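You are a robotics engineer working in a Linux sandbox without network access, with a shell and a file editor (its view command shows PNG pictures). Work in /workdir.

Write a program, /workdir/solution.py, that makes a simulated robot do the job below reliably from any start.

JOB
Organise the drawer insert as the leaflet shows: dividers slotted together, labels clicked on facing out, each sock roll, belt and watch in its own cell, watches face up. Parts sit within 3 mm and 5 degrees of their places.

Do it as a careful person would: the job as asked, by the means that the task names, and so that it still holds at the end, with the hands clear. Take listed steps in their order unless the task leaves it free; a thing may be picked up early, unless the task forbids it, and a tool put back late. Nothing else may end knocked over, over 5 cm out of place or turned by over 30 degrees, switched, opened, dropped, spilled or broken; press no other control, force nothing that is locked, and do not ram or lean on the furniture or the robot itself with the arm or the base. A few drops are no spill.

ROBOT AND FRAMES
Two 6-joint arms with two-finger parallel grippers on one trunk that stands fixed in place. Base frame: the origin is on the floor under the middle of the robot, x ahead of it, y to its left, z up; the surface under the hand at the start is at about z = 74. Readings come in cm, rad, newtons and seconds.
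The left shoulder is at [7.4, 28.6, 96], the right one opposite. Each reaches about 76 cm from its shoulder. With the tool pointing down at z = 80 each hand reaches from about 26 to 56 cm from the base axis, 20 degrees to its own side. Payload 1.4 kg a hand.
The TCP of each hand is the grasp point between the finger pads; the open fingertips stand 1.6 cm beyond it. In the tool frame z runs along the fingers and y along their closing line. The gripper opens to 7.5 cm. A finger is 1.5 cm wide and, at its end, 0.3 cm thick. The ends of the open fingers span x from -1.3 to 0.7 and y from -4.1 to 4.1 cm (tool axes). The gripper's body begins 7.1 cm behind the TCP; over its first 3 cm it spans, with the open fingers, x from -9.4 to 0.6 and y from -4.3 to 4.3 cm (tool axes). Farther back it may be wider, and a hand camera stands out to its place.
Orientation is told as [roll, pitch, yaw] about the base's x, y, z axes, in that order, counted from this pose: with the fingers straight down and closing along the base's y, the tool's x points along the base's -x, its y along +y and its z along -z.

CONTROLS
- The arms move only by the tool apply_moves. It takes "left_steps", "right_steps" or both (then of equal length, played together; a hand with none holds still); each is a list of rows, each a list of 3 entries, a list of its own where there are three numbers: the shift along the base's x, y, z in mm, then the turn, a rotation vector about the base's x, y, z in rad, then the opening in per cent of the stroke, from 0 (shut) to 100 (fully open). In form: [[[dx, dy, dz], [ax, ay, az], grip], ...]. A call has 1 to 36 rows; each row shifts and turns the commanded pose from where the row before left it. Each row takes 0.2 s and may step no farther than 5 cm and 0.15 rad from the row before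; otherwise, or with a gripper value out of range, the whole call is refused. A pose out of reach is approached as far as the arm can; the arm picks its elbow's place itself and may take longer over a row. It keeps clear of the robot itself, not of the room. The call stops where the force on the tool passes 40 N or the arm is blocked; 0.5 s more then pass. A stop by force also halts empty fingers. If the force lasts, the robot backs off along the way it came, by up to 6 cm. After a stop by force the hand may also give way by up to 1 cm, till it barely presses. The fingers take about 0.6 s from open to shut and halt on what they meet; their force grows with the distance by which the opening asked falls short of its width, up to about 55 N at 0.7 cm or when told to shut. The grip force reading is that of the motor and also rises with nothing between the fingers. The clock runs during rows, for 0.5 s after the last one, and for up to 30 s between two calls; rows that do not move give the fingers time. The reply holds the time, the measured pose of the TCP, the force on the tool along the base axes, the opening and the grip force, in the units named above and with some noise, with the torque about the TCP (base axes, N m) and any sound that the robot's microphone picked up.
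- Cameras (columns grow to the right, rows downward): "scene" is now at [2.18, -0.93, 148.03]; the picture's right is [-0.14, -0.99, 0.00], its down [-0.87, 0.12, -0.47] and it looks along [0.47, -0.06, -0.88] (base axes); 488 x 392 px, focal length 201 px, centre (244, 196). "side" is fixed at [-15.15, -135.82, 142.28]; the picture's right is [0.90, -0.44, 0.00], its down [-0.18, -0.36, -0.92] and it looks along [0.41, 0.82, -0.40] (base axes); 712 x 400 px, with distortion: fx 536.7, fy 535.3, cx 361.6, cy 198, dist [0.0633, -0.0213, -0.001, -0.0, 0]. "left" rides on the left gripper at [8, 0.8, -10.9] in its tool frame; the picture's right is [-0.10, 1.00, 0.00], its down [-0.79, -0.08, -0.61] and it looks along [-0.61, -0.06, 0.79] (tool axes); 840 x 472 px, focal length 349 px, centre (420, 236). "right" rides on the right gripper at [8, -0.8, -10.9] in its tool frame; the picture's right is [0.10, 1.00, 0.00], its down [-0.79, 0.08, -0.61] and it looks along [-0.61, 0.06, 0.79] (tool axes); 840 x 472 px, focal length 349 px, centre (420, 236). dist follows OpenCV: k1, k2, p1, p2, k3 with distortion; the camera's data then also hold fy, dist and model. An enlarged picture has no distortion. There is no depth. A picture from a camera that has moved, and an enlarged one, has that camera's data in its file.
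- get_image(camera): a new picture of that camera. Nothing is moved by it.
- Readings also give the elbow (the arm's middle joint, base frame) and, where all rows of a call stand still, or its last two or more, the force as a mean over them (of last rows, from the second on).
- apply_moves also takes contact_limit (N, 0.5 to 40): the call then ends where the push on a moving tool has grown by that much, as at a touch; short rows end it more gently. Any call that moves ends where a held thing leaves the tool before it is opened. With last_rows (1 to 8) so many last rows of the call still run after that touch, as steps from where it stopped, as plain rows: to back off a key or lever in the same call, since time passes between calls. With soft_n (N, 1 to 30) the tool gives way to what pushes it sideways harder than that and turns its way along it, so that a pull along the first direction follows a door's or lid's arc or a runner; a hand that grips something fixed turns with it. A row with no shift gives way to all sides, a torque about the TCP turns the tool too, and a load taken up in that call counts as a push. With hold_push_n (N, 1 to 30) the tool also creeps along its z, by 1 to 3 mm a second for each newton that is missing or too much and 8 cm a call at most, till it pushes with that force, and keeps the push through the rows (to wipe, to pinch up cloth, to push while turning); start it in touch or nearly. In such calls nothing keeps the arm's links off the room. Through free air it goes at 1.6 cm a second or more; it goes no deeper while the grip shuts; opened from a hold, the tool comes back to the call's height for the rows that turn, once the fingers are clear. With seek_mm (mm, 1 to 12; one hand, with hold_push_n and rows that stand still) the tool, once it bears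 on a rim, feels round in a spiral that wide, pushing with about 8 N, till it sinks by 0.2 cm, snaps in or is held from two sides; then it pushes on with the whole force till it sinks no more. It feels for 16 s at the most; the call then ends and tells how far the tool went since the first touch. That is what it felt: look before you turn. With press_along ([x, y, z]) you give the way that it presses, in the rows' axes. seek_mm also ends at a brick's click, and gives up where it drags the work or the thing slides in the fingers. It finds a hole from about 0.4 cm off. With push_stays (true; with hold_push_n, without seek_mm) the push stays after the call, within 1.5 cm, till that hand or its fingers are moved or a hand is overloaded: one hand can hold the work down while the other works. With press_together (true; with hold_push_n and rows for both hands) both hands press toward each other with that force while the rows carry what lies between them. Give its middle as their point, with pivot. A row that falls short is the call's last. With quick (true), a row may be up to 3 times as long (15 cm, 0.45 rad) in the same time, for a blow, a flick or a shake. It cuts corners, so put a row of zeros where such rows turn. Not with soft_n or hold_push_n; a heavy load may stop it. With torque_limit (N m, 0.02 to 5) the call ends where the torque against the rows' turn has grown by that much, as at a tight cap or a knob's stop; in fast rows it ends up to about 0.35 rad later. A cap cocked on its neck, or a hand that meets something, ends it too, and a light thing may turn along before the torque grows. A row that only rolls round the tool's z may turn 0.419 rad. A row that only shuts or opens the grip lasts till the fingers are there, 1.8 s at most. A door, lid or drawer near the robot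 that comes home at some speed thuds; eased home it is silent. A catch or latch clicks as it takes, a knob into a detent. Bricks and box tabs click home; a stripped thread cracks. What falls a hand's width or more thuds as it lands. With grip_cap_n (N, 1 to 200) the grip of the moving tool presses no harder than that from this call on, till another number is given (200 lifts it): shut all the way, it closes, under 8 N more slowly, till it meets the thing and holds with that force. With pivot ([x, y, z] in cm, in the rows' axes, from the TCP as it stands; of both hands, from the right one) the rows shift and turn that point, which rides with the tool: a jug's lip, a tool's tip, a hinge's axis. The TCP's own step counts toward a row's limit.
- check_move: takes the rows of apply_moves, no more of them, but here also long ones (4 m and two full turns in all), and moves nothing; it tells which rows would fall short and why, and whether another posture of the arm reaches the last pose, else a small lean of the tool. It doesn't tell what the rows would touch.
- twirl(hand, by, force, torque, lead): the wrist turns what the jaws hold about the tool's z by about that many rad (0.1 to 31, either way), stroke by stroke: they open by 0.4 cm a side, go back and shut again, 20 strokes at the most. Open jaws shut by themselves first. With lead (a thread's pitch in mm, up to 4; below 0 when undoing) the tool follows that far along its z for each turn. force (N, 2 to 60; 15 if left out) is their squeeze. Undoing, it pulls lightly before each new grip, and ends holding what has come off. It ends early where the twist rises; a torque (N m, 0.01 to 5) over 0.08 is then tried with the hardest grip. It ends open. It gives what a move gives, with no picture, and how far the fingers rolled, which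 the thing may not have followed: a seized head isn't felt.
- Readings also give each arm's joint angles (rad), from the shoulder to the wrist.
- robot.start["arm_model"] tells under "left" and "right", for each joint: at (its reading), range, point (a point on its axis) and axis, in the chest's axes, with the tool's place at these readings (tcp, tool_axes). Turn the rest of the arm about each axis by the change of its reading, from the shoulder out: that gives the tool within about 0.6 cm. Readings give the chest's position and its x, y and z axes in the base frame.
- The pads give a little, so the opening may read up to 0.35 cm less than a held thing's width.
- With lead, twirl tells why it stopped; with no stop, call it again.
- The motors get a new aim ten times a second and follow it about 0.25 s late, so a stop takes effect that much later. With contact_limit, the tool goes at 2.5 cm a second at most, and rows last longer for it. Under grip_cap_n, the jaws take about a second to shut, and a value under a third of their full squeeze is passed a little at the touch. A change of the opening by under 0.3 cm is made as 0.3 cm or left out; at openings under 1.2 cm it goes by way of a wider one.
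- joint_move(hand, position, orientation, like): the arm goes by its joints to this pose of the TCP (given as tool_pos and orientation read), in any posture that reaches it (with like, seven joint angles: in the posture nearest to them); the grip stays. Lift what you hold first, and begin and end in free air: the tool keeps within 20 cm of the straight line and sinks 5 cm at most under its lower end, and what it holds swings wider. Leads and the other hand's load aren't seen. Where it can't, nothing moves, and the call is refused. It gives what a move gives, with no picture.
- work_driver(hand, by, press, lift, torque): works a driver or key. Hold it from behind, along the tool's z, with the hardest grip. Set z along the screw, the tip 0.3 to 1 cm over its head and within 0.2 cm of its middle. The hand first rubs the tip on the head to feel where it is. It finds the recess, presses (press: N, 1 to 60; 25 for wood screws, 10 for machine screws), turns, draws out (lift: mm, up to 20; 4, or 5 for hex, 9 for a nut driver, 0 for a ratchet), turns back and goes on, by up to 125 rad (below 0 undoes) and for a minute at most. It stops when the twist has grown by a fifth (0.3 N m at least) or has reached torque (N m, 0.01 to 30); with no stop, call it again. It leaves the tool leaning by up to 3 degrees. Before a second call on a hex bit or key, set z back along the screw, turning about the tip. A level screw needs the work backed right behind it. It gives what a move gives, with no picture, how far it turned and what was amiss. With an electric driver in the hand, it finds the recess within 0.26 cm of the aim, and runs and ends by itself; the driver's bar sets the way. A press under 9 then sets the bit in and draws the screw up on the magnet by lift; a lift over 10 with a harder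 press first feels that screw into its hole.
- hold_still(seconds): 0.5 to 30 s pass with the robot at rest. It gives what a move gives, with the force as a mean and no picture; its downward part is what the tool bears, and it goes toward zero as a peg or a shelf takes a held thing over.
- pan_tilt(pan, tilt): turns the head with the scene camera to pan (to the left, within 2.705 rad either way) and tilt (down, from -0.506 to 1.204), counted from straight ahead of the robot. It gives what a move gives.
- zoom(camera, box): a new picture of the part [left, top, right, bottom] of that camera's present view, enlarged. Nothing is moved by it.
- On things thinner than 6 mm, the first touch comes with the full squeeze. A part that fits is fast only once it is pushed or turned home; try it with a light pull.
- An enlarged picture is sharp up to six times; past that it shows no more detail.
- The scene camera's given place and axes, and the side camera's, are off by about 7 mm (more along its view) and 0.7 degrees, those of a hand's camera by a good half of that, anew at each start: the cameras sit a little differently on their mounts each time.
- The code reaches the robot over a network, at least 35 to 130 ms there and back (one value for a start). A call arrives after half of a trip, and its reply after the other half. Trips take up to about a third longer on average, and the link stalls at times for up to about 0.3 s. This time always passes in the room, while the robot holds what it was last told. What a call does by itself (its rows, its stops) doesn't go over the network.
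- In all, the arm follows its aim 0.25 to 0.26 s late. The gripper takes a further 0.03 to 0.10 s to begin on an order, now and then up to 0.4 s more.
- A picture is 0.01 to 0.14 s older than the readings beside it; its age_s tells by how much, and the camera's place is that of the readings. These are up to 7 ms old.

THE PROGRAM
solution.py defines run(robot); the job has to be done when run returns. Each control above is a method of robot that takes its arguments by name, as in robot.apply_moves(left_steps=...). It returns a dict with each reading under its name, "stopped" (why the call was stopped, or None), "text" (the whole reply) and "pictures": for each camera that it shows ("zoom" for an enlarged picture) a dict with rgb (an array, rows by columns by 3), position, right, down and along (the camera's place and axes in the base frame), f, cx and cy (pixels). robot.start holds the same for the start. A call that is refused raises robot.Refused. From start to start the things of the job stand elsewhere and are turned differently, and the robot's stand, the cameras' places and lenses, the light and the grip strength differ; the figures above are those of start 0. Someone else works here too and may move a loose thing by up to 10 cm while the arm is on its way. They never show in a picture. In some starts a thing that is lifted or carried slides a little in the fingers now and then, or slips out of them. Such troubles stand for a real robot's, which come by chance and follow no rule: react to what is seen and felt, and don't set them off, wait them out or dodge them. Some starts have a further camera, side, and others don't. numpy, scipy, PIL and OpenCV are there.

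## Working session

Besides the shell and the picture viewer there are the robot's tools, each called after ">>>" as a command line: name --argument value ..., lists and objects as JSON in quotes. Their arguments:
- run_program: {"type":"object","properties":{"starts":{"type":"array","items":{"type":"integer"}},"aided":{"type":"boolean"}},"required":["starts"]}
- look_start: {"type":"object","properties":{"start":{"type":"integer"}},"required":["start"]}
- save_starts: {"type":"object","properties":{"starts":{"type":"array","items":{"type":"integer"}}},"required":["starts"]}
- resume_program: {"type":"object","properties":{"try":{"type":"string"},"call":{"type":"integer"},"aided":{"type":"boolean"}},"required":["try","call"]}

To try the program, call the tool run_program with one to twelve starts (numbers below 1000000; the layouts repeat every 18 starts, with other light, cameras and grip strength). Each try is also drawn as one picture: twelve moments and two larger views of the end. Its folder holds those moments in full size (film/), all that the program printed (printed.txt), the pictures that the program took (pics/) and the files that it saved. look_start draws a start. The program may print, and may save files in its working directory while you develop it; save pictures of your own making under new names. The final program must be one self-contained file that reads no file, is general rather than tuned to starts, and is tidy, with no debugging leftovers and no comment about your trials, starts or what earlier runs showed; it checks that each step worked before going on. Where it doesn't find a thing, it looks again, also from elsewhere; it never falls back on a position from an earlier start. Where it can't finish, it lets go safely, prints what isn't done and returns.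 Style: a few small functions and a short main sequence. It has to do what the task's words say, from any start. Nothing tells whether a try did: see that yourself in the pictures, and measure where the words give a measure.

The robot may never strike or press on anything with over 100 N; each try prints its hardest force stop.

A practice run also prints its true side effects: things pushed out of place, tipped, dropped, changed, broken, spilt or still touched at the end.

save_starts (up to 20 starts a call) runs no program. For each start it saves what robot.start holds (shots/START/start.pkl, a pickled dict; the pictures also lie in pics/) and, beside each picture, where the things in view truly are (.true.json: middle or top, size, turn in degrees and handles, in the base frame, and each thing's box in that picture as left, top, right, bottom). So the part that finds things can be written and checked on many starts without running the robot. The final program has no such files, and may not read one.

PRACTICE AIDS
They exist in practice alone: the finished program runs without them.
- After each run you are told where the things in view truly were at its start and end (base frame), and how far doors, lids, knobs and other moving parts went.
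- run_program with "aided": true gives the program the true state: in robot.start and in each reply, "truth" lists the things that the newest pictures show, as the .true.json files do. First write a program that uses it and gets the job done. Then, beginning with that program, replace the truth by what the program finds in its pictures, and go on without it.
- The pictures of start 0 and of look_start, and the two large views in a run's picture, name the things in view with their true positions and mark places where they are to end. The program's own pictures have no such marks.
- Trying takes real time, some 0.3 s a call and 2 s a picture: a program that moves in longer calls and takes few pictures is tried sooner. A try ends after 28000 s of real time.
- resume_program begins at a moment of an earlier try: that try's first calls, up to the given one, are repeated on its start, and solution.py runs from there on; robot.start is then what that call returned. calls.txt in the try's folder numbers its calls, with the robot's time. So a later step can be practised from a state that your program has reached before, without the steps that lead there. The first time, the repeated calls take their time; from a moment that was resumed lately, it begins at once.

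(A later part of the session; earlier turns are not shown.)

>>> run_program --starts '[213,214,216,217,218,219,220,221,222,224,225,233]'

```text
start 213: the program ran to its end; ended at 2878 s after 1206 calls; force stops 0; side effects: none; picture: runs/058_start213/film.png
truly, at the start (base frame, cm): drawer insert middle [50.5, 6.0, 78.0], turned -90.0 degrees; long divider middle [52.5, 26.5, 76.8], turned 0.0 degrees; long divider middle [52.5, 30.3, 76.8], turned 0.0 degrees; short divider middle [52.5, 34.1, 76.8], turned 0.0 degrees; short divider middle [52.5, 37.9, 76.8], turned 0.0 degrees; short divider middle [52.5, 41.7, 76.8], turned 0.0 degrees; sock roll middle [56.9, -16.0, 77.2], turned -96.0 degrees; sock roll middle [39.5, -24.8, 77.2], turned -90.0 degrees; sock roll middle [56.9, -33.6, 77.2], turned -84.0 degrees; sock roll middle [48.2, -16.0, 77.2], turned -96.0 degrees; sock roll middle [64.9, -27.8, 77.2], turned 92.0 degrees; sock roll middle [48.2, -33.6, 77.2], turned -84.0 degrees; coiled belt middle [66.1, -36.9, 76.3], turned -39.0 degrees; coiled belt middle [39.7, -17.6, 76.3], turned -1.0 degrees; coiled belt middle [48.2, -24.8, 76.3], turned 130.0 degrees; padded watch middle [68.4, -10.2, 77.0], turned 119.0 degrees
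truly, at the end (base frame, cm): drawer insert middle [50.5, 6.1, 78.0], turned -90.0 degrees; long divider middle [54.5, 6.1, 77.6], turned -90.0 degrees; long divider middle [46.5, 6.1, 77.6], turned -90.0 degrees; short divider middle [50.4, -1.4, 77.6], turned 0.0 degrees; short divider middle [50.4, 6.1, 77.6], turned 0.0 degrees; short divider middle [50.5, 13.6, 77.6], turned 0.0 degrees; sock roll middle [58.5, 17.3, 78.0], turned 90.0 degrees; sock roll middle [50.6, 17.3, 78.0], turned -91.0 degrees; sock roll middle [42.4, 17.2, 78.0], turned 89.0 degrees; sock roll middle [58.5, 9.8, 78.0], turned -90.0 degrees; sock roll middle [50.4, 9.8, 78.0], turned 89.0 degrees; sock roll middle [42.5, 9.7, 78.0], turned 90.0 degrees; coiled belt middle [58.5, 2.4, 77.1], turned 64.0 degrees; coiled belt middle [50.5, 2.3, 77.1], turned -60.0 degrees; coiled belt middle [42.5, 2.3, 77.1], turned 68.0 degrees; padded watch middle [58.6, -5.1, 77.8], turned 88.0 degrees
The drawer insert is organised.

start 214: the program ran to its end; ended at 2424 s after 1102 calls; force stops 0; side effects: none; picture: runs/058_start214/film.png
truly, at the start (base frame, cm): drawer insert middle [40.5, 11.0, 78.0], turned -90.0 degrees; long divider middle [42.5, 31.5, 76.8], turned 0.0 degrees; long divider middle [42.5, 35.3, 76.8], turned 0.0 degrees; short divider middle [42.5, 39.1, 76.8], turned 0.0 degrees; short divider middle [42.5, 42.9, 76.8], turned 0.0 degrees; short divider middle [42.5, 46.7, 76.8], turned 0.0 degrees; sock roll middle [46.9, -11.0, 77.2], turned -96.0 degrees; sock roll middle [29.5, -19.8, 77.2], turned -90.0 degrees; sock roll middle [46.9, -28.6, 77.2], turned -84.0 degrees; sock roll middle [38.2, -11.0, 77.2], turned -96.0 degrees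; sock roll middle [49.9, -37.7, 76.4], turned 79.0 degrees; sock roll middle [38.2, -28.6, 77.2], turned -84.0 degrees; coiled belt middle [55.6, -28.6, 76.3], turned -90.0 degrees; coiled belt middle [29.5, -11.0, 76.3], turned 20.0 degrees; coiled belt middle [38.2, -19.8, 76.3], turned 130.0 degrees; padded watch middle [57.2, -20.3, 77.0], turned 7.0 degrees
truly, at the end (base frame, cm): drawer insert middle [40.5, 11.0, 78.0], turned -90.0 degrees; long divider middle [44.5, 11.0, 77.6], turned -90.0 degrees; long divider middle [36.5, 11.0, 77.6], turned -90.0 degrees; short divider middle [40.5, 3.5, 77.6], turned 0.0 degrees; short divider middle [40.5, 11.0, 77.6], turned 0.0 degrees; short divider middle [40.5, 18.5, 77.6], turned 0.0 degrees; sock roll middle [48.6, 22.3, 78.0], turned -92.0 degrees; sock roll middle [40.4, 22.3, 78.0], turned -91.0 degrees; sock roll middle [32.6, 22.2, 78.0], turned 90.0 degrees; sock roll middle [48.5, 14.8, 78.0], turned -91.0 degrees; sock roll middle [40.5, 14.8, 78.0], turned 89.0 degrees; sock roll middle [32.5, 14.8, 78.0], turned -90.0 degrees; coiled belt middle [48.5, 7.3, 77.1], turned -121.0 degrees; coiled belt middle [40.5, 7.2, 77.1], turned -70.0 degrees; coiled belt middle [32.6, 7.3, 77.1], turned -170.0 degrees; padded watch middle [48.5, -0.3, 77.8], turned 90.0 degrees
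The drawer insert is organised.

start 216: the program ran to its end; ended at 2342 s after 1095 calls; force stops 0; side effects: none; picture: runs/058_start216/film.png
truly, at the start (base frame, cm): drawer insert middle [35.5, -4.0, 78.0], turned -90.0 degrees; long divider middle [37.5, 16.5, 76.8], turned 0.0 degrees; long divider middle [37.5, 20.3, 76.8], turned 0.0 degrees; short divider middle [37.5, 24.1, 76.8], turned 0.0 degrees; short divider middle [37.5, 27.9, 76.8], turned 0.0 degrees; short divider middle [37.5, 31.7, 76.8], turned 0.0 degrees; sock roll middle [41.9, -26.0, 77.2], turned -96.0 degrees; sock roll middle [24.5, -34.8, 77.2], turned -90.0 degrees; sock roll middle [41.9, -43.6, 77.2], turned -84.0 degrees; sock roll middle [33.2, -26.0, 77.2], turned -96.0 degrees; sock roll middle [50.6, -30.6, 77.2], turned 127.0 degrees; sock roll middle [33.8, -45.8, 77.2], turned -98.0 degrees; coiled belt middle [50.6, -43.6, 76.3], turned -90.0 degrees; coiled belt middle [24.5, -26.0, 76.3], turned 20.0 degrees; coiled belt middle [33.2, -34.8, 76.3], turned 130.0 degrees; padded watch middle [53.0, -53.6, 76.2], turned 159.0 degrees
truly, at the end (base frame, cm): drawer insert middle [35.5, -3.9, 78.0], turned -90.0 degrees; long divider middle [39.6, -3.9, 77.6], turned -90.0 degrees; long divider middle [31.6, -3.9, 77.6], turned -90.0 degrees; short divider middle [35.5, -11.4, 77.6], turned 0.0 degrees; short divider middle [35.6, -3.9, 77.6], turned 0.0 degrees; short divider middle [35.6, 3.6, 77.6], turned 0.0 degrees; sock roll middle [43.7, 7.3, 78.0], turned -90.0 degrees; sock roll middle [35.5, 7.4, 78.0], turned -91.0 degrees; sock roll middle [27.5, 7.3, 78.0], turned 89.0 degrees; sock roll middle [43.5, -0.2, 78.0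], turned -90.0 degrees; sock roll middle [35.6, -0.1, 78.0], turned -91.0 degrees; sock roll middle [27.6, -0.2, 78.0], turned 90.0 degrees; coiled belt middle [43.5, -7.6, 77.1], turned 90.0 degrees; coiled belt middle [35.5, -7.5, 77.1], turned 95.0 degrees; coiled belt middle [27.4, -7.5, 77.1], turned 160.0 degrees; padded watch middle [43.6, -15.2, 77.8], turned -91.0 degrees
green label: it does not click on; trying again
The drawer insert is organised.

start 217: the program ran to its end; ended at 5315 s after 2328 calls; force stops 0; side effects: none; picture: runs/058_start217/film.png
truly, at the start (base frame, cm): drawer insert middle [45.9, -4.0, 78.0], turned -91.0 degrees; long divider middle [48.2, 16.4, 76.8], turned -1.0 degrees; long divider middle [48.2, 20.2, 76.8], turned -1.0 degrees; short divider middle [48.3, 24.0, 76.8], turned -1.0 degrees; short divider middle [48.4, 27.8, 76.8], turned -1.0 degrees; short divider middle [48.4, 31.6, 76.8], turned -1.0 degrees; sock roll middle [51.9, -26.1, 77.2], turned -97.0 degrees; sock roll middle [34.4, -34.7, 77.2], turned -91.0 degrees; sock roll middle [51.7, -43.7, 77.2], turned -85.0 degrees; sock roll middle [43.2, -26.0, 77.2], turned -97.0 degrees; sock roll middle [60.5, -35.1, 77.2], turned -91.0 degrees; sock roll middle [43.0, -43.6, 77.2], turned -85.0 degrees; coiled belt middle [60.6, -48.8, 76.2], turned 144.0 degrees; coiled belt middle [34.5, -25.9, 76.3], turned 19.0 degrees; coiled belt middle [43.1, -34.8, 76.3], turned 129.0 degrees; padded watch middle [62.1, -25.4, 77.0], turned 55.0 degrees
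truly, at the end (base frame, cm): drawer insert middle [45.2, -3.7, 78.0], turned -91.0 degrees; long divider middle [49.2, -3.7, 77.6], turned -90.0 degrees; long divider middle [41.2, -3.6, 77.6], turned -91.0 degrees; short divider middle [45.1, -11.2, 77.6], turned 0.0 degrees; short divider middle [45.2, -3.7, 77.6], turned -1.0 degrees; short divider middle [45.3, 3.8, 77.6], turned 0.0 degrees; sock roll middle [52.8, 7.7, 78.0], turned -89.0 degrees; sock roll middle [45.0, 7.6, 78.0], turned 88.0 degrees; sock roll middle [36.8, 7.6, 78.0], turned -92.0 degrees; sock roll middle [53.3, 0.1, 78.0], turned -90.0 degrees; sock roll middle [45.2, 0.1, 78.0], turned -89.0 degrees; sock roll middle [37.3, 0.0, 78.0], turned 88.0 degrees; coiled belt middle [53.2, -7.4, 77.1], turned -137.0 degrees; coiled belt middle [45.3, -7.4, 77.1], turned -160.0 degrees; coiled belt middle [37.4, -7.3, 77.1], turned 101.0 degrees; padded watch middle [53.3, -14.9, 77.8], turned 89.0 degrees
pink label: the left arm stopped: stopped in row 9 (left hand): the held thing left the tool; the commanded pose is now the measured one
pink label: the hand has caught on something
pink label: it does not go over the wall; trying again
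pink label: it does not go over the wall; trying again
pink label: it does not go over the wall; trying again
pink label: it does not go over the wall
green label: it does not click on; trying again
green label: it does not click on; trying again
green label: it does not click on; trying again
green label: it does not click on
black sock: it was not found
black sock: it was not found
black sock: it was not found
black sock: it was not found
black sock: it was not found
black sock: the fingers do not get down beside it
gold watch: the hand has caught on something
The drawer insert is organised.

start 218: the program ran to its end; ended at 2257 s after 992 calls; force stops 0; side effects: none; picture: runs/058_start218/film.png
truly, at the start (base frame, cm): drawer insert middle [40.5, 1.0, 78.0], turned -90.0 degrees; long divider middle [42.5, 21.5, 76.8], turned 0.0 degrees; long divider middle [42.5, 25.3, 76.8], turned 0.0 degrees; short divider middle [42.5, 29.1, 76.8], turned 0.0 degrees; short divider middle [42.5, 32.9, 76.8], turned 0.0 degrees; short divider middle [42.5, 36.7, 76.8], turned 0.0 degrees; sock roll middle [46.9, -21.0, 77.2], turned -96.0 degrees; sock roll middle [26.2, -30.8, 77.2], turned 58.0 degrees; sock roll middle [46.9, -38.6, 77.2], turned -84.0 degrees; sock roll middle [38.2, -21.0, 77.2], turned -96.0 degrees; sock roll middle [56.5, -28.2, 77.2], turned 8.0 degrees; sock roll middle [38.2, -38.6, 77.2], turned -84.0 degrees; coiled belt middle [55.6, -38.6, 76.3], turned -90.0 degrees; coiled belt middle [29.5, -21.0, 76.3], turned 20.0 degrees; coiled belt middle [39.8, -31.1, 76.3], turned 2.0 degrees; padded watch middle [55.6, -21.0, 77.0], turned -90.0 degrees
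truly, at the end (base frame, cm): drawer insert middle [40.4, 1.0, 78.0], turned -90.0 degrees; long divider middle [44.4, 1.0, 77.6], turned -90.0 degrees; long divider middle [36.4, 1.0, 77.6], turned -90.0 degrees; short divider middle [40.4, -6.5, 77.6], turned 0.0 degrees; short divider middle [40.4, 1.0, 77.6], turned 0.0 degrees; short divider middle [40.4, 8.5, 77.6], turned 0.0 degrees; sock roll middle [48.5, 12.2, 78.0], turned -92.0 degrees; sock roll middle [40.4, 12.2, 78.0], turned 90.0 degrees; sock roll middle [32.3, 12.2, 78.0], turned 90.0 degrees; sock roll middle [48.3, 4.8, 78.0], turned -89.0 degrees; sock roll middle [40.3, 4.8, 78.0], turned 90.0 degrees; sock roll middle [32.4, 4.7, 78.0], turned 91.0 degrees; coiled belt middle [48.4, -2.8, 77.1], turned -75.0 degrees; coiled belt middle [40.5, -2.9, 77.1], turned 110.0 degrees; coiled belt middle [32.4, -2.9, 77.1], turned 107.0 degrees; padded watch middle [48.5, -10.3, 77.8], turned -89.0 degrees
The drawer insert is organised.

start 219: the program ran to its end; ended at 2441 s after 1048 calls; force stops 0; side effects: none; picture: runs/058_start219/film.png
truly, at the start (base frame, cm): drawer insert middle [40.5, 6.0, 78.0], turned -90.0 degrees; long divider middle [42.5, 26.5, 76.8], turned 0.0 degrees; long divider middle [42.5, 30.3, 76.8], turned 0.0 degrees; short divider middle [42.5, 34.1, 76.8], turned 0.0 degrees; short divider middle [42.5, 37.9, 76.8], turned 0.0 degrees; short divider middle [42.5, 41.7, 76.8], turned 0.0 degrees; sock roll middle [46.9, -16.0, 77.2], turned -96.0 degrees; sock roll middle [29.5, -24.8, 77.2], turned -90.0 degrees; sock roll middle [46.9, -33.6, 77.2], turned -84.0 degrees; sock roll middle [38.2, -16.0, 77.2], turned -96.0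 degrees; sock roll middle [57.2, -15.0, 77.2], turned 93.0 degrees; sock roll middle [35.3, -32.9, 77.2], turned -136.0 degrees; coiled belt middle [57.2, -30.1, 76.3], turned 128.0 degrees; coiled belt middle [29.5, -16.0, 76.3], turned 20.0 degrees; coiled belt middle [36.9, -24.4, 76.3], turned -96.0 degrees; padded watch middle [55.0, -43.7, 76.2], turned -172.0 degrees
truly, at the end (base frame, cm): drawer insert middle [40.5, 6.1, 78.0], turned -90.0 degrees; long divider middle [44.5, 6.1, 77.6], turned -90.0 degrees; long divider middle [36.5, 6.1, 77.6], turned -90.0 degrees; short divider middle [40.5, -1.5, 77.6], turned 0.0 degrees; short divider middle [40.4, 6.0, 77.6], turned 0.0 degrees; short divider middle [40.5, 13.5, 77.6], turned 0.0 degrees; sock roll middle [48.5, 17.4, 78.0], turned -90.0 degrees; sock roll middle [40.5, 17.3, 78.0], turned -91.0 degrees; sock roll middle [32.4, 17.4, 78.0], turned 89.0 degrees; sock roll middle [48.6, 9.8, 78.0], turned -91.0 degrees; sock roll middle [40.5, 9.8, 78.0], turned 90.0 degrees; sock roll middle [32.3, 9.8, 78.0], turned -90.0 degrees; coiled belt middle [48.6, 2.3, 77.1], turned 142.0 degrees; coiled belt middle [40.5, 2.3, 77.1], turned 110.0 degrees; coiled belt middle [32.6, 2.3, 77.1], turned -79.0 degrees; padded watch middle [48.5, -5.2, 77.8], turned -90.0 degrees
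The drawer insert is organised.

start 220: the program ran to its end; ended at 2399 s after 1098 calls; force stops 0; side effects: none; picture: runs/058_start220/film.png
truly, at the start (base frame, cm): drawer insert middle [40.5, 6.0, 78.0], turned -90.0 degrees; long divider middle [42.5, 26.5, 76.8], turned 0.0 degrees; long divider middle [42.5, 30.3, 76.8], turned 0.0 degrees; short divider middle [42.5, 34.1, 76.8], turned 0.0 degrees; short divider middle [42.5, 37.9, 76.8], turned 0.0 degrees; short divider middle [42.5, 41.7, 76.8], turned 0.0 degrees; sock roll middle [46.9, -16.0, 77.2], turned -96.0 degrees; sock roll middle [29.5, -24.8, 77.2], turned -90.0 degrees; sock roll middle [46.9, -33.6, 77.2], turned -84.0 degrees; sock roll middle [39.9, -16.1, 77.2], turned 2.0 degrees; sock roll middle [55.1, -27.4, 77.2], turned -70.0 degrees; sock roll middle [38.0, -35.1, 77.2], turned -96.0 degrees; coiled belt middle [51.4, -43.6, 75.5], turned -136.0 degrees; coiled belt middle [29.5, -16.0, 76.3], turned 20.0 degrees; coiled belt middle [38.2, -24.8, 76.3], turned 130.0 degrees; padded watch middle [56.0, -18.5, 77.0], turned -48.0 degrees
truly, at the end (base frame, cm): drawer insert middle [40.5, 6.0, 78.0], turned -90.0 degrees; long divider middle [44.5, 6.0, 77.6], turned -90.0 degrees; long divider middle [36.5, 6.0, 77.6], turned -90.0 degrees; short divider middle [40.4, -1.5, 77.6], turned 0.0 degrees; short divider middle [40.5, 6.0, 77.6], turned 0.0 degrees; short divider middle [40.5, 13.5, 77.6], turned 0.0 degrees; sock roll middle [48.4, 17.3, 78.0], turned -91.0 degrees; sock roll middle [40.5, 17.2, 78.0], turned -90.0 degrees; sock roll middle [32.5, 17.2, 78.0], turned 90.0 degrees; sock roll middle [48.5, 9.7, 78.0], turned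 -91.0 degrees; sock roll middle [40.4, 9.8, 78.0], turned 88.0 degrees; sock roll middle [32.4, 9.8, 78.0], turned -89.0 degrees; coiled belt middle [48.5, 2.1, 77.1], turned -15.0 degrees; coiled belt middle [40.5, 2.4, 77.1], turned 98.0 degrees; coiled belt middle [32.6, 2.3, 77.1], turned 70.0 degrees; padded watch middle [48.5, -5.3, 77.8], turned 89.0 degrees
gold watch: it is not where it was
The drawer insert is organised.

start 221: the program ran to its end; ended at 3946 s after 1797 calls; force stops 0; side effects: org belts label on the floor; picture: runs/058_start221/film.png
truly, at the start (base frame, cm): drawer insert middle [45.5, 11.0, 78.0], turned -90.0 degrees; long divider middle [47.5, 31.5, 76.8], turned 0.0 degrees; long divider middle [47.5, 35.3, 76.8], turned 0.0 degrees; short divider middle [47.5, 39.1, 76.8], turned 0.0 degrees; short divider middle [47.5, 42.9, 76.8], turned 0.0 degrees; short divider middle [47.5, 46.7, 76.8], turned 0.0 degrees; sock roll middle [51.9, -11.0, 77.2], turned -96.0 degrees; sock roll middle [31.5, -20.2, 77.2], turned -99.0 degrees; sock roll middle [51.9, -28.6, 77.2], turned -84.0 degrees; sock roll middle [43.2, -11.0, 77.2], turned -96.0 degrees; sock roll middle [52.9, -37.8, 76.4], turned 26.0 degrees; sock roll middle [43.2, -28.6, 77.2], turned -84.0 degrees; coiled belt middle [59.4, -22.9, 76.3], turned 72.0 degrees; coiled belt middle [33.0, -11.8, 76.3], turned 78.0 degrees; coiled belt middle [43.2, -19.8, 76.3], turned 130.0 degrees; padded watch middle [63.1, -9.2, 77.0], turned 120.0 degrees
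truly, at the end (base frame, cm): drawer insert middle [45.5, 11.0, 78.0], turned -90.0 degrees; long divider middle [49.5, 11.0, 77.6], turned -90.0 degrees; long divider middle [41.5, 11.0, 77.6], turned -90.0 degrees; short divider middle [45.6, 3.5, 77.6], turned 0.0 degrees; short divider middle [45.5, 11.0, 77.6], turned 0.0 degrees; short divider middle [45.5, 18.5, 77.6], turned 0.0 degrees; sock roll middle [53.6, 22.2, 78.0], turned -88.0 degrees; sock roll middle [45.4, 22.3, 78.0], turned -90.0 degrees; sock roll middle [37.6, 22.1, 78.0], turned 89.0 degrees; sock roll middle [53.5, 14.8, 78.0], turned -90.0 degrees; sock roll middle [45.6, 14.7, 78.0], turned 89.0 degrees; sock roll middle [37.5, 14.8, 78.0], turned -90.0 degrees; coiled belt middle [53.6, 7.1, 77.1], turned 132.0 degrees; coiled belt middle [45.7, 7.1, 77.1], turned -72.0 degrees; coiled belt middle [37.7, 7.1, 77.1], turned -144.0 degrees; padded watch middle [53.5, -0.3, 77.8], turned 90.0 degrees
green label: the left arm stopped: stopped in row 6 (left hand): the held thing left the tool; the commanded pose is now the measured one
green label: it does not go over the wall; trying again
green label: it does not go over the wall; trying again
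green label: it does not go over the wall; trying again
green label: it does not go over the wall
green label: it does not go over the wall; trying again
green label: it does not go over the wall; trying again
green label: it does not go over the wall; trying again
green label: it does not go over the wall
green label: it does not go over the wall; trying again
green label: it does not go over the wall; trying again
green label: it does not go over the wall; trying again
green label: it does not go over the wall
green label: no way was found to bring it from where it lies to its place
blue watch: it has shifted too far in the fingers
Not done: green label

start 222: the program ran to its end; ended at 2558 s after 1143 calls; force stops 0; side effects: none; picture: runs/058_start222/film.png
truly, at the start (base frame, cm): drawer insert middle [39.9, 1.9, 78.0], turned -90.0 degrees; long divider middle [41.8, 22.4, 76.8], turned 0.0 degrees; long divider middle [41.8, 26.2, 76.8], turned 0.0 degrees; short divider middle [41.8, 30.0, 76.8], turned 0.0 degrees; short divider middle [41.8, 33.8, 76.8], turned 0.0 degrees; short divider middle [41.7, 37.6, 76.8], turned 0.0 degrees; sock roll middle [46.4, -20.1, 77.2], turned -96.0 degrees; sock roll middle [29.0, -28.9, 77.2], turned -90.0 degrees; sock roll middle [44.6, -37.2, 77.2], turned 177.0 degrees; sock roll middle [37.7, -20.1, 77.2], turned -96.0 degrees; sock roll middle [57.0, -29.2, 77.2], turned 92.0 degrees; sock roll middle [37.7, -37.7, 77.2], turned -84.0 degrees; coiled belt middle [51.8, -48.8, 75.5], turned 57.0 degrees; coiled belt middle [28.9, -20.1, 76.3], turned 20.0 degrees; coiled belt middle [37.7, -28.9, 76.3], turned 130.0 degrees; padded watch middle [57.3, -21.2, 77.0], turned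 -62.0 degrees
truly, at the end (base frame, cm): drawer insert middle [39.9, 2.0, 78.0], turned -90.0 degrees; long divider middle [43.9, 2.0, 77.6], turned -90.0 degrees; long divider middle [35.9, 2.0, 77.6], turned -90.0 degrees; short divider middle [39.9, -5.5, 77.6], turned 0.0 degrees; short divider middle [39.9, 1.9, 77.6], turned 0.0 degrees; short divider middle [39.9, 9.4, 77.6], turned 0.0 degrees; sock roll middle [47.9, 13.2, 78.0], turned -91.0 degrees; sock roll middle [39.9, 13.2, 78.0], turned -91.0 degrees; sock roll middle [31.8, 13.3, 78.0], turned -89.0 degrees; sock roll middle [47.9, 5.8, 78.0], turned -90.0 degrees; sock roll middle [39.8, 5.7, 78.0], turned -91.0 degrees; sock roll middle [32.0, 5.6, 78.0], turned 92.0 degrees; coiled belt middle [47.8, -1.7, 77.1], turned 172.0 degrees; coiled belt middle [40.0, -1.8, 77.1], turned 35.0 degrees; coiled belt middle [31.7, -1.8, 77.1], turned 160.0 degrees; padded watch middle [48.0, -9.2, 77.8], turned -91.0 degrees
white sock: it is not where it was
black belt: it is not where it was
black belt: the fingers did not catch it
The drawer insert is organised.

start 224: the program ran to its end; ended at 2555 s after 1147 calls; force stops 0; side effects: none; picture: runs/058_start224/film.png
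truly, at the start (base frame, cm): drawer insert middle [35.5, 6.0, 78.0], turned -90.0 degrees; long divider middle [37.5, 26.5, 76.8], turned 0.0 degrees; long divider middle [37.5, 30.3, 76.8], turned 0.0 degrees; short divider middle [37.5, 34.1, 76.8], turned 0.0 degrees; short divider middle [37.5, 37.9, 76.8], turned 0.0 degrees; short divider middle [37.5, 41.7, 76.8], turned 0.0 degrees; sock roll middle [41.9, -16.0, 77.2], turned -96.0 degrees; sock roll middle [24.6, -26.9, 77.2], turned 15.0 degrees; sock roll middle [41.9, -33.6, 77.2], turned -84.0 degrees; sock roll middle [33.2, -16.0, 77.2], turned -96.0 degrees; sock roll middle [51.5, -29.4, 77.2], turned 112.0 degrees; sock roll middle [28.9, -37.3, 77.2], turned -101.0 degrees; coiled belt middle [47.1, -43.5, 75.5], turned 95.0 degrees; coiled belt middle [24.5, -16.0, 76.3], turned 20.0 degrees; coiled belt middle [33.2, -24.8, 76.3], turned 130.0 degrees; padded watch middle [50.9, -13.7, 77.0], turned -173.0 degrees
truly, at the end (base frame, cm): drawer insert middle [35.5, 6.1, 78.0], turned -90.0 degrees; long divider middle [39.5, 6.1, 77.6], turned -90.0 degrees; long divider middle [31.5, 6.1, 77.6], turned -90.0 degrees; short divider middle [35.5, -1.5, 77.6], turned 0.0 degrees; short divider middle [35.4, 6.0, 77.6], turned 0.0 degrees; short divider middle [35.5, 13.5, 77.6], turned 0.0 degrees; sock roll middle [43.5, 17.3, 78.0], turned -90.0 degrees; sock roll middle [35.4, 17.2, 78.0], turned -91.0 degrees; sock roll middle [27.5, 17.2, 78.0], turned 90.0 degrees; sock roll middle [43.4, 9.8, 78.0], turned -91.0 degrees; sock roll middle [35.5, 9.7, 78.0], turned -92.0 degrees; sock roll middle [27.5, 9.7, 78.0], turned -89.0 degrees; coiled belt middle [43.4, 2.4, 77.1], turned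 80.0 degrees; coiled belt middle [35.5, 2.4, 77.1], turned 50.0 degrees; coiled belt middle [27.3, 2.2, 77.1], turned 160.0 degrees; padded watch middle [43.4, -5.2, 77.8], turned -91.0 degrees
red sock: the right arm stopped: row 24 (row 24: the arm would meet the robot's body; short by 0.2 cm and 0.07 rad)
The drawer insert is organised.

start 225: the program ran to its end; ended at 2534 s after 1124 calls; force stops 0; side effects: none; picture: runs/058_start225/film.png
truly, at the start (base frame, cm): drawer insert middle [40.5, 6.0, 78.0], turned -90.0 degrees; long divider middle [42.5, 26.5, 76.8], turned 0.0 degrees; long divider middle [42.5, 30.3, 76.8], turned 0.0 degrees; short divider middle [42.5, 34.1, 76.8], turned 0.0 degrees; short divider middle [42.5, 37.9, 76.8], turned 0.0 degrees; short divider middle [42.5, 41.7, 76.8], turned 0.0 degrees; sock roll middle [46.9, -16.0, 77.2], turned -96.0 degrees; sock roll middle [29.5, -24.8, 77.2], turned -90.0 degrees; sock roll middle [46.9, -33.6, 77.2], turned -84.0 degrees; sock roll middle [38.2, -16.0, 77.2], turned -96.0 degrees; sock roll middle [48.2, -41.6, 76.4], turned 169.0 degrees; sock roll middle [39.5, -39.4, 76.9], turned -109.0 degrees; coiled belt middle [58.9, -43.0, 75.5], turned 5.0 degrees; coiled belt middle [31.0, -16.0, 76.3], turned -85.0 degrees; coiled belt middle [38.2, -24.8, 76.3], turned 130.0 degrees; padded watch middle [56.3, -32.4, 77.0], turned 89.0 degrees
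truly, at the end (base frame, cm): drawer insert middle [40.5, 6.0, 78.0], turned -90.0 degrees; long divider middle [44.5, 6.0, 77.6], turned -90.0 degrees; long divider middle [36.5, 6.0, 77.6], turned -90.0 degrees; short divider middle [40.5, -1.5, 77.6], turned 0.0 degrees; short divider middle [40.5, 6.0, 77.6], turned 0.0 degrees; short divider middle [40.5, 13.5, 77.6], turned 0.0 degrees; sock roll middle [48.4, 17.3, 78.0], turned -90.0 degrees; sock roll middle [40.5, 17.3, 78.0], turned -90.0 degrees; sock roll middle [32.6, 17.2, 78.0], turned 90.0 degrees; sock roll middle [48.5, 9.8, 78.0], turned -91.0 degrees; sock roll middle [40.5, 9.8, 78.0], turned -92.0 degrees; sock roll middle [32.6, 9.7, 78.0], turned 90.0 degrees; coiled belt middle [48.5, 2.3, 77.1], turned 34.0 degrees; coiled belt middle [40.4, 2.3, 77.1], turned -115.0 degrees; coiled belt middle [32.6, 2.3, 77.1], turned 70.0 degrees; padded watch middle [48.5, -5.2, 77.8], turned 92.0 degrees
gold watch: the right arm stopped: stopped in row 8 (right hand): the held thing left the tool; the commanded pose is now the measured one
The drawer insert is organised.

start 233: the program ran to its end; ended at 2506 s after 1138 calls; force stops 0; side effects: none; picture: runs/058_start233/film.png
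truly, at the start (base frame, cm): drawer insert middle [45.5, -4.0, 78.0], turned -90.0 degrees; long divider middle [47.5, 16.5, 76.8], turned 0.0 degrees; long divider middle [47.5, 20.3, 76.8], turned 0.0 degrees; short divider middle [47.5, 24.1, 76.8], turned 0.0 degrees; short divider middle [47.5, 27.9, 76.8], turned 0.0 degrees; short divider middle [47.5, 31.7, 76.8], turned 0.0 degrees; sock roll middle [51.1, -24.6, 77.2], turned 173.0 degrees; sock roll middle [32.4, -37.2, 77.2], turned 23.0 degrees; sock roll middle [51.9, -43.6, 77.2], turned -84.0 degrees; sock roll middle [43.2, -26.0, 77.2], turned -96.0 degrees; sock roll middle [62.2, -30.0, 77.2], turned -38.0 degrees; sock roll middle [43.2, -43.6, 77.2], turned -84.0 degrees; coiled belt middle [61.8, -53.8, 75.5], turned -55.0 degrees; coiled belt middle [34.5, -26.0, 76.3], turned 20.0 degrees; coiled belt middle [43.2, -34.8, 76.3], turned 130.0 degrees; padded watch middle [62.8, -22.1, 77.0], turned 2.0 degrees
truly, at the end (base frame, cm): drawer insert middle [45.5, -3.9, 78.0], turned -90.0 degrees; long divider middle [49.5, -3.9, 77.6], turned -90.0 degrees; long divider middle [41.5, -3.9, 77.6], turned -90.0 degrees; short divider middle [45.5, -11.4, 77.6], turned 0.0 degrees; short divider middle [45.5, -3.9, 77.6], turned 0.0 degrees; short divider middle [45.5, 3.6, 77.6], turned 0.0 degrees; sock roll middle [53.4, 7.3, 78.0], turned 89.0 degrees; sock roll middle [45.6, 7.3, 78.0], turned 90.0 degrees; sock roll middle [37.5, 7.5, 78.0], turned 90.0 degrees; sock roll middle [53.3, -0.2, 78.0], turned -90.0 degrees; sock roll middle [45.4, -0.3, 78.0], turned -90.0 degrees; sock roll middle [37.4, -0.2, 78.0], turned 90.0 degrees; coiled belt middle [53.6, -7.5, 77.1], turned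 -55.0 degrees; coiled belt middle [45.4, -7.7, 77.1], turned -175.0 degrees; coiled belt middle [37.5, -7.6, 77.1], turned -110.0 degrees; padded watch middle [53.4, -15.2, 77.8], turned 90.0 degrees
grey sock: the fingers did not catch it
The drawer insert is organised.
```

```bash
cd /workdir; cat src/i_labels.py; cat dev/mont.py; for r in 217 221; do ls runs/058_start$r/pics | wc -l; ls runs/058_start$r; grep -n "left the tool" runs/058_start$r/calls.txt | cut -c1-200; done; sed -n 400,404p runs/058_start221/calls.txt | cut -c1-300
```

```text
# ---------------------------------------------------------------- labels

LABEL_AREA = [(-11, 38, 1), (2, 40, 1), (15, 39, 1), (0, 26, 1),
              (-6, 0, 3), (8, 0, 3), (-15, 12, 1), (-15, -12, 1)]


def straddle(arm, place):
    """Lowers a label's long leg beside the wall, leans it on the wall and slides the label down."""
    tips = apply(arm.hold, box((-0.7,), (-2.2, 2.2), (-2,)))
    for x, z in ((-0.35, 2.3), (-0.35, 0.7)):
        arm.settle(place @ shift(x, 0, z) @ inv(arm.hold), 0.13, tips)
    for x, z in ((0.2, 0.7), (0.1, 0)):
        arm.slide(place @ shift(x, 0, z) @ inv(arm.hold), 0.3, False)
    log('  straddle', gap(place, arm.held.T)[:3], gap(place, arm.held.T)[3:] / DEG)
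    if arm.held.T[2, 3] > place[2, 3] + 0.3:
        arm.slide(place @ shift(0.1, 0, -0.15) @ inv(arm.hold), 0.3, False)
    if arm.held.T[2, 3] > place[2, 3] + 0.3:
        raise Trouble('it does not go over the wall')


def hang_label(bench, arm, place):
    straddle(arm, place)
    arm.let_go()


def click_label(bench, arm, place):
    """Presses a label onto the wall, harder and harder, till it is heard to snap home."""
    label, arm.heard = arm.held, ''
    straddle(arm, shift(z=0.7) @ place)
    for force in (5, 11, 17, 23, 29):
        arm.bear(place @ inv(arm.hold), (0, 0, -force), place[:3, 3])
        log('  press', force, gap(place, arm.held.T)[:3], gap(place, arm.held.T)[3:] / DEG, arm.reply[arm.side + '_wrist_force'], arm.heard)
        label.done = 'snap' in arm.heard or 'click' in arm.heard
        if label.done:
            break
    arm.relax()
    if not label.done:
        raise Trouble('it does not click on')
    arm.let_go()


def fetch_label(label, opening, bench, arm, hand, step):
    """Pinches a label at whatever angle it lies, and lays it down a step away."""
    bench.make_way(arm)
    arm.grip(opening, 1)
    bench.travel(arm, raised(hand, 5))
    bench.look(arm)
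    arm.settle(raised(hand, 2.2), 0.2)
    arm.descend(hand, 0.15)
    arm.grip(0, 1, grip_cap_n=20)
    log('  pinched', arm.width, gap(hand, arm.T)[:3])
    if arm.width < 0.8:
        raise Trouble('the fingers did not catch it')
    arm.span = 1.6
    arm.take(label)
    arm.back_off()
    bench.travel(arm, shift(*step) @ raised(hand, label.hover))
    set_down(bench, arm, shift(*step) @ label.origin)


class Label(Part):
    def grasps(self):
        """From all round it: by its ends, by its legs, and from its web to its short leg."""
        grasps = []
        for angle, flip in itertools.product(np.arange(48) * 7.5 * DEG, (0, np.pi)):
            R = ry(angle) @ rz(flip)
            grasps.append(grasp_at((0, 0, 0.2 if R[2, 2] < 0.2 else -0.4), R, 0.4, 4.4))
            for y in (0, -1.1, 1.1):
                if abs(R[2, 2]) > 0.7:
                    grasps.append(grasp_at((0, y, -0.3), rz(90 * DEG) @ R, 0.4, 1.68, 0.3 * abs(y)))
                if R[2, 2] < -0.7:
                    grasps.append(grasp_at((0.4, y, -0.3), ry(90 * DEG) @ rz(90 * DEG) @ R, 0.6, 1.6,
                                           0.7 + 0.3 * abs(y)))
        return grasps

    def goals(self, bench):
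        return [Spot(self.place, self.place, click_label)]

    def free_place(self, bench):
        others = bench.things(self, *bench.kit)
        return max([(2, 28, 1), (2, 23, 1), (2, 33, 1)], key=lambda p: min(t.distance([p], 5)[0] for t in others))

    def stops(self, bench):
        """It can hang on the insert's left wall, or be laid or tipped over on the empty rack."""
        stops = [Spot(shift(z=0.7) @ T, T, hang_label)
                 for T in (bench.insert.T @ frame(rz(90 * DEG), (x, 15.5, RIM_Z)) for x in (-8.3, 0, 8.3))]
        middle = self.free_place(bench)
        for yaw, (turn, tilt) in itertools.product(np.arange(8) * 45, ((90, 0), (90, 25), (180, 0), (180, 30))):
            poses = [frame(rz(yaw * DEG) @ ry(-angle * DEG), middle) for angle in (turn + tilt, turn)]
            put, rest = [shift(z=-apply(T, self.shape.corners)[:, 2].min()) @ T for T in poses]
            stops.append(Spot(shift(z=0.05) @ put, rest, set_down))
        return stops

    def shoves(self, bench):
        """It is small enough to be pinched askew and carried to the rack; every other time, it is drawn."""
        obstacles, corners, plans = bench.things(self) + bench.bounds(), apply(self.T, self.shape.corners), []
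        step = np.r_[(self.free_place(bench) - self.middle())[:2], 0.15 - corners[:, 2].min()]
        for arm, lean, yaw in itertools.product(bench.arms, SHOVE_LEANS, range(-150, 151, 10)):
            hand = hand_pose(self.middle(), yaw * DEG, lean * DEG) @ shift(0.13, 0, -1.15)
            opening = 2 * abs(apply(inv(hand), corners)[:, 1]).max() + 0.8
            if self.drags % 2 == 0 and arm.room(hand) > 0:
                ease = min(min(reach_ease(arm, T, 5), space_ease(T, opening, obstacles))
                           for T in (hand, shift(*step) @ hand))
                if ease > -0.3 and shuts_freely(hand, 1.6, obstacles):
                    way = functools.partial(fetch_label, self, opening)
                    plans.append(Shove(ease - strain(hand) - 0.2 * opening, arm, way, hand, step))
        return plans or plan_drags(bench, self)

    def leads(self, bench):
        """Places where it may be: where it was, then where its colour shows in ever more views."""
        if self.T is not None:
            yield self.middle()
        surveys = [lambda: bench.from_above((2, 36, 1), (0, 0, 3))]
        places = LABEL_AREA if self.T is None else sorted(LABEL_AREA, key=lambda p: norm(p - self.middle()))
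        tried = []
        for survey in surveys + [functools.partial(bench.inspect, p, 1, 14) for p in places]:
            blobs = [blob for view in survey() for blob in label_blobs(view, self.name)]
            log('  leads', self.name, [(round(b[0]), b[1][:2].round()) for b in blobs])
            for _, point, _ in sorted(blobs, key=lambda blob: -blob[0])[:2]:
                if -19 < point[0] < 35 and -16 < point[1] < 59 and all(norm(point - p) > 2 for p in tried):
                    tried.append(point)
                    yield point

    def locate(self, bench):
        for rank, point in enumerate(self.leads(bench)):
            for count in (3, 6):
                views = bench.inspect(point, count)
                best, lead = fit_label(views, self.name, point, bench.scenery(self), self.T)
                if best.T is None and rank or best.share > 0.5 and best.merit > 1.2 and lead > 0.1:
                    break
                if best.share > 0.35:
                    point = Thing(self.shape, best.T).middle()
            for v in views: keep(None, self.name, v, [Thing(self.shape, best.T, self.name)] if best.share else [])
            log('  located', self.name, round(best.share, 2), round(lead, 2), best.share and (best.T[:3, 3], best.T[:3, 0], best.T[:3, 2]))
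            if best.share > 0.45 and best.merit > 0.3 or best.merit > 1:
                self.T = best.T
                return
        raise Trouble('it was not found')

    def colour_test(self, views, others):
        seen = [(view, label_signs(balance(view, others), self.name, self.middle())) for view in views]
        seen = [entry for entry in seen if entry[1].max() > 0]
        return lambda trial: (sum(max(0, agreement(*entry, trial, others)) - 0.75 for entry in seen) / 2
                              - 0.1 * norm(gap(self.T, trial.T) * [1, 1, 1, 3, 3, 3]))

    def confirm(self, bench, arm):
        trial, view = Thing(self.shape, self.T, self.name), bench.look(arm)
        share = fit([view], [trial], bench.scenery(self), spread(0.08, 1.5))[0]
        log('  confirm', round(share, 2), gap(self.T, trial.T)[:3], gap(self.T, trial.T)[3:] / DEG); keep(None, 'confirm', view, [trial])
        if share < 0.36:
            raise Trouble('it is not where it was')
        self.T = trial.T

    def review(self, bench, arm):
        self.known = self.done


def make_labels():
    return [Label(name, shape, shift(-12.5, y, RIM_Z)) for name, (shape, y) in LABELS.items()]
import sys,glob
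from PIL import Image, ImageDraw
run=sys.argv[1]; cols=int(sys.argv[2]); W=int(sys.argv[3]); H=W*9//16
fs=[glob.glob(f'/workdir/runs/{run}/pics/{int(n):03d}_*.png')[0] for n in sys.argv[4:]]
im=Image.new('RGB',(cols*W,H*((len(fs)+cols-1)//cols)))
for i,f in enumerate(fs):
    a=Image.open(f).convert('RGB'); a.thumbnail((W,H)); ImageDraw.Draw(a).text((3,3),f.split('/')[-1],fill='red'); im.paste(a,(i%cols*W,i//cols*H))
im.save('/workdir/dev/t.png')
1140
calls.txt
film
film.png
pics
printed.txt
solution.py
926
calls.txt
film
film.png
pics
printed.txt
solution.py
400 833.7 s apply_moves
401 833.8 s get_image
402 841.3 s apply_moves
403 841.3 s get_image
404 847.2 s apply_moves
```

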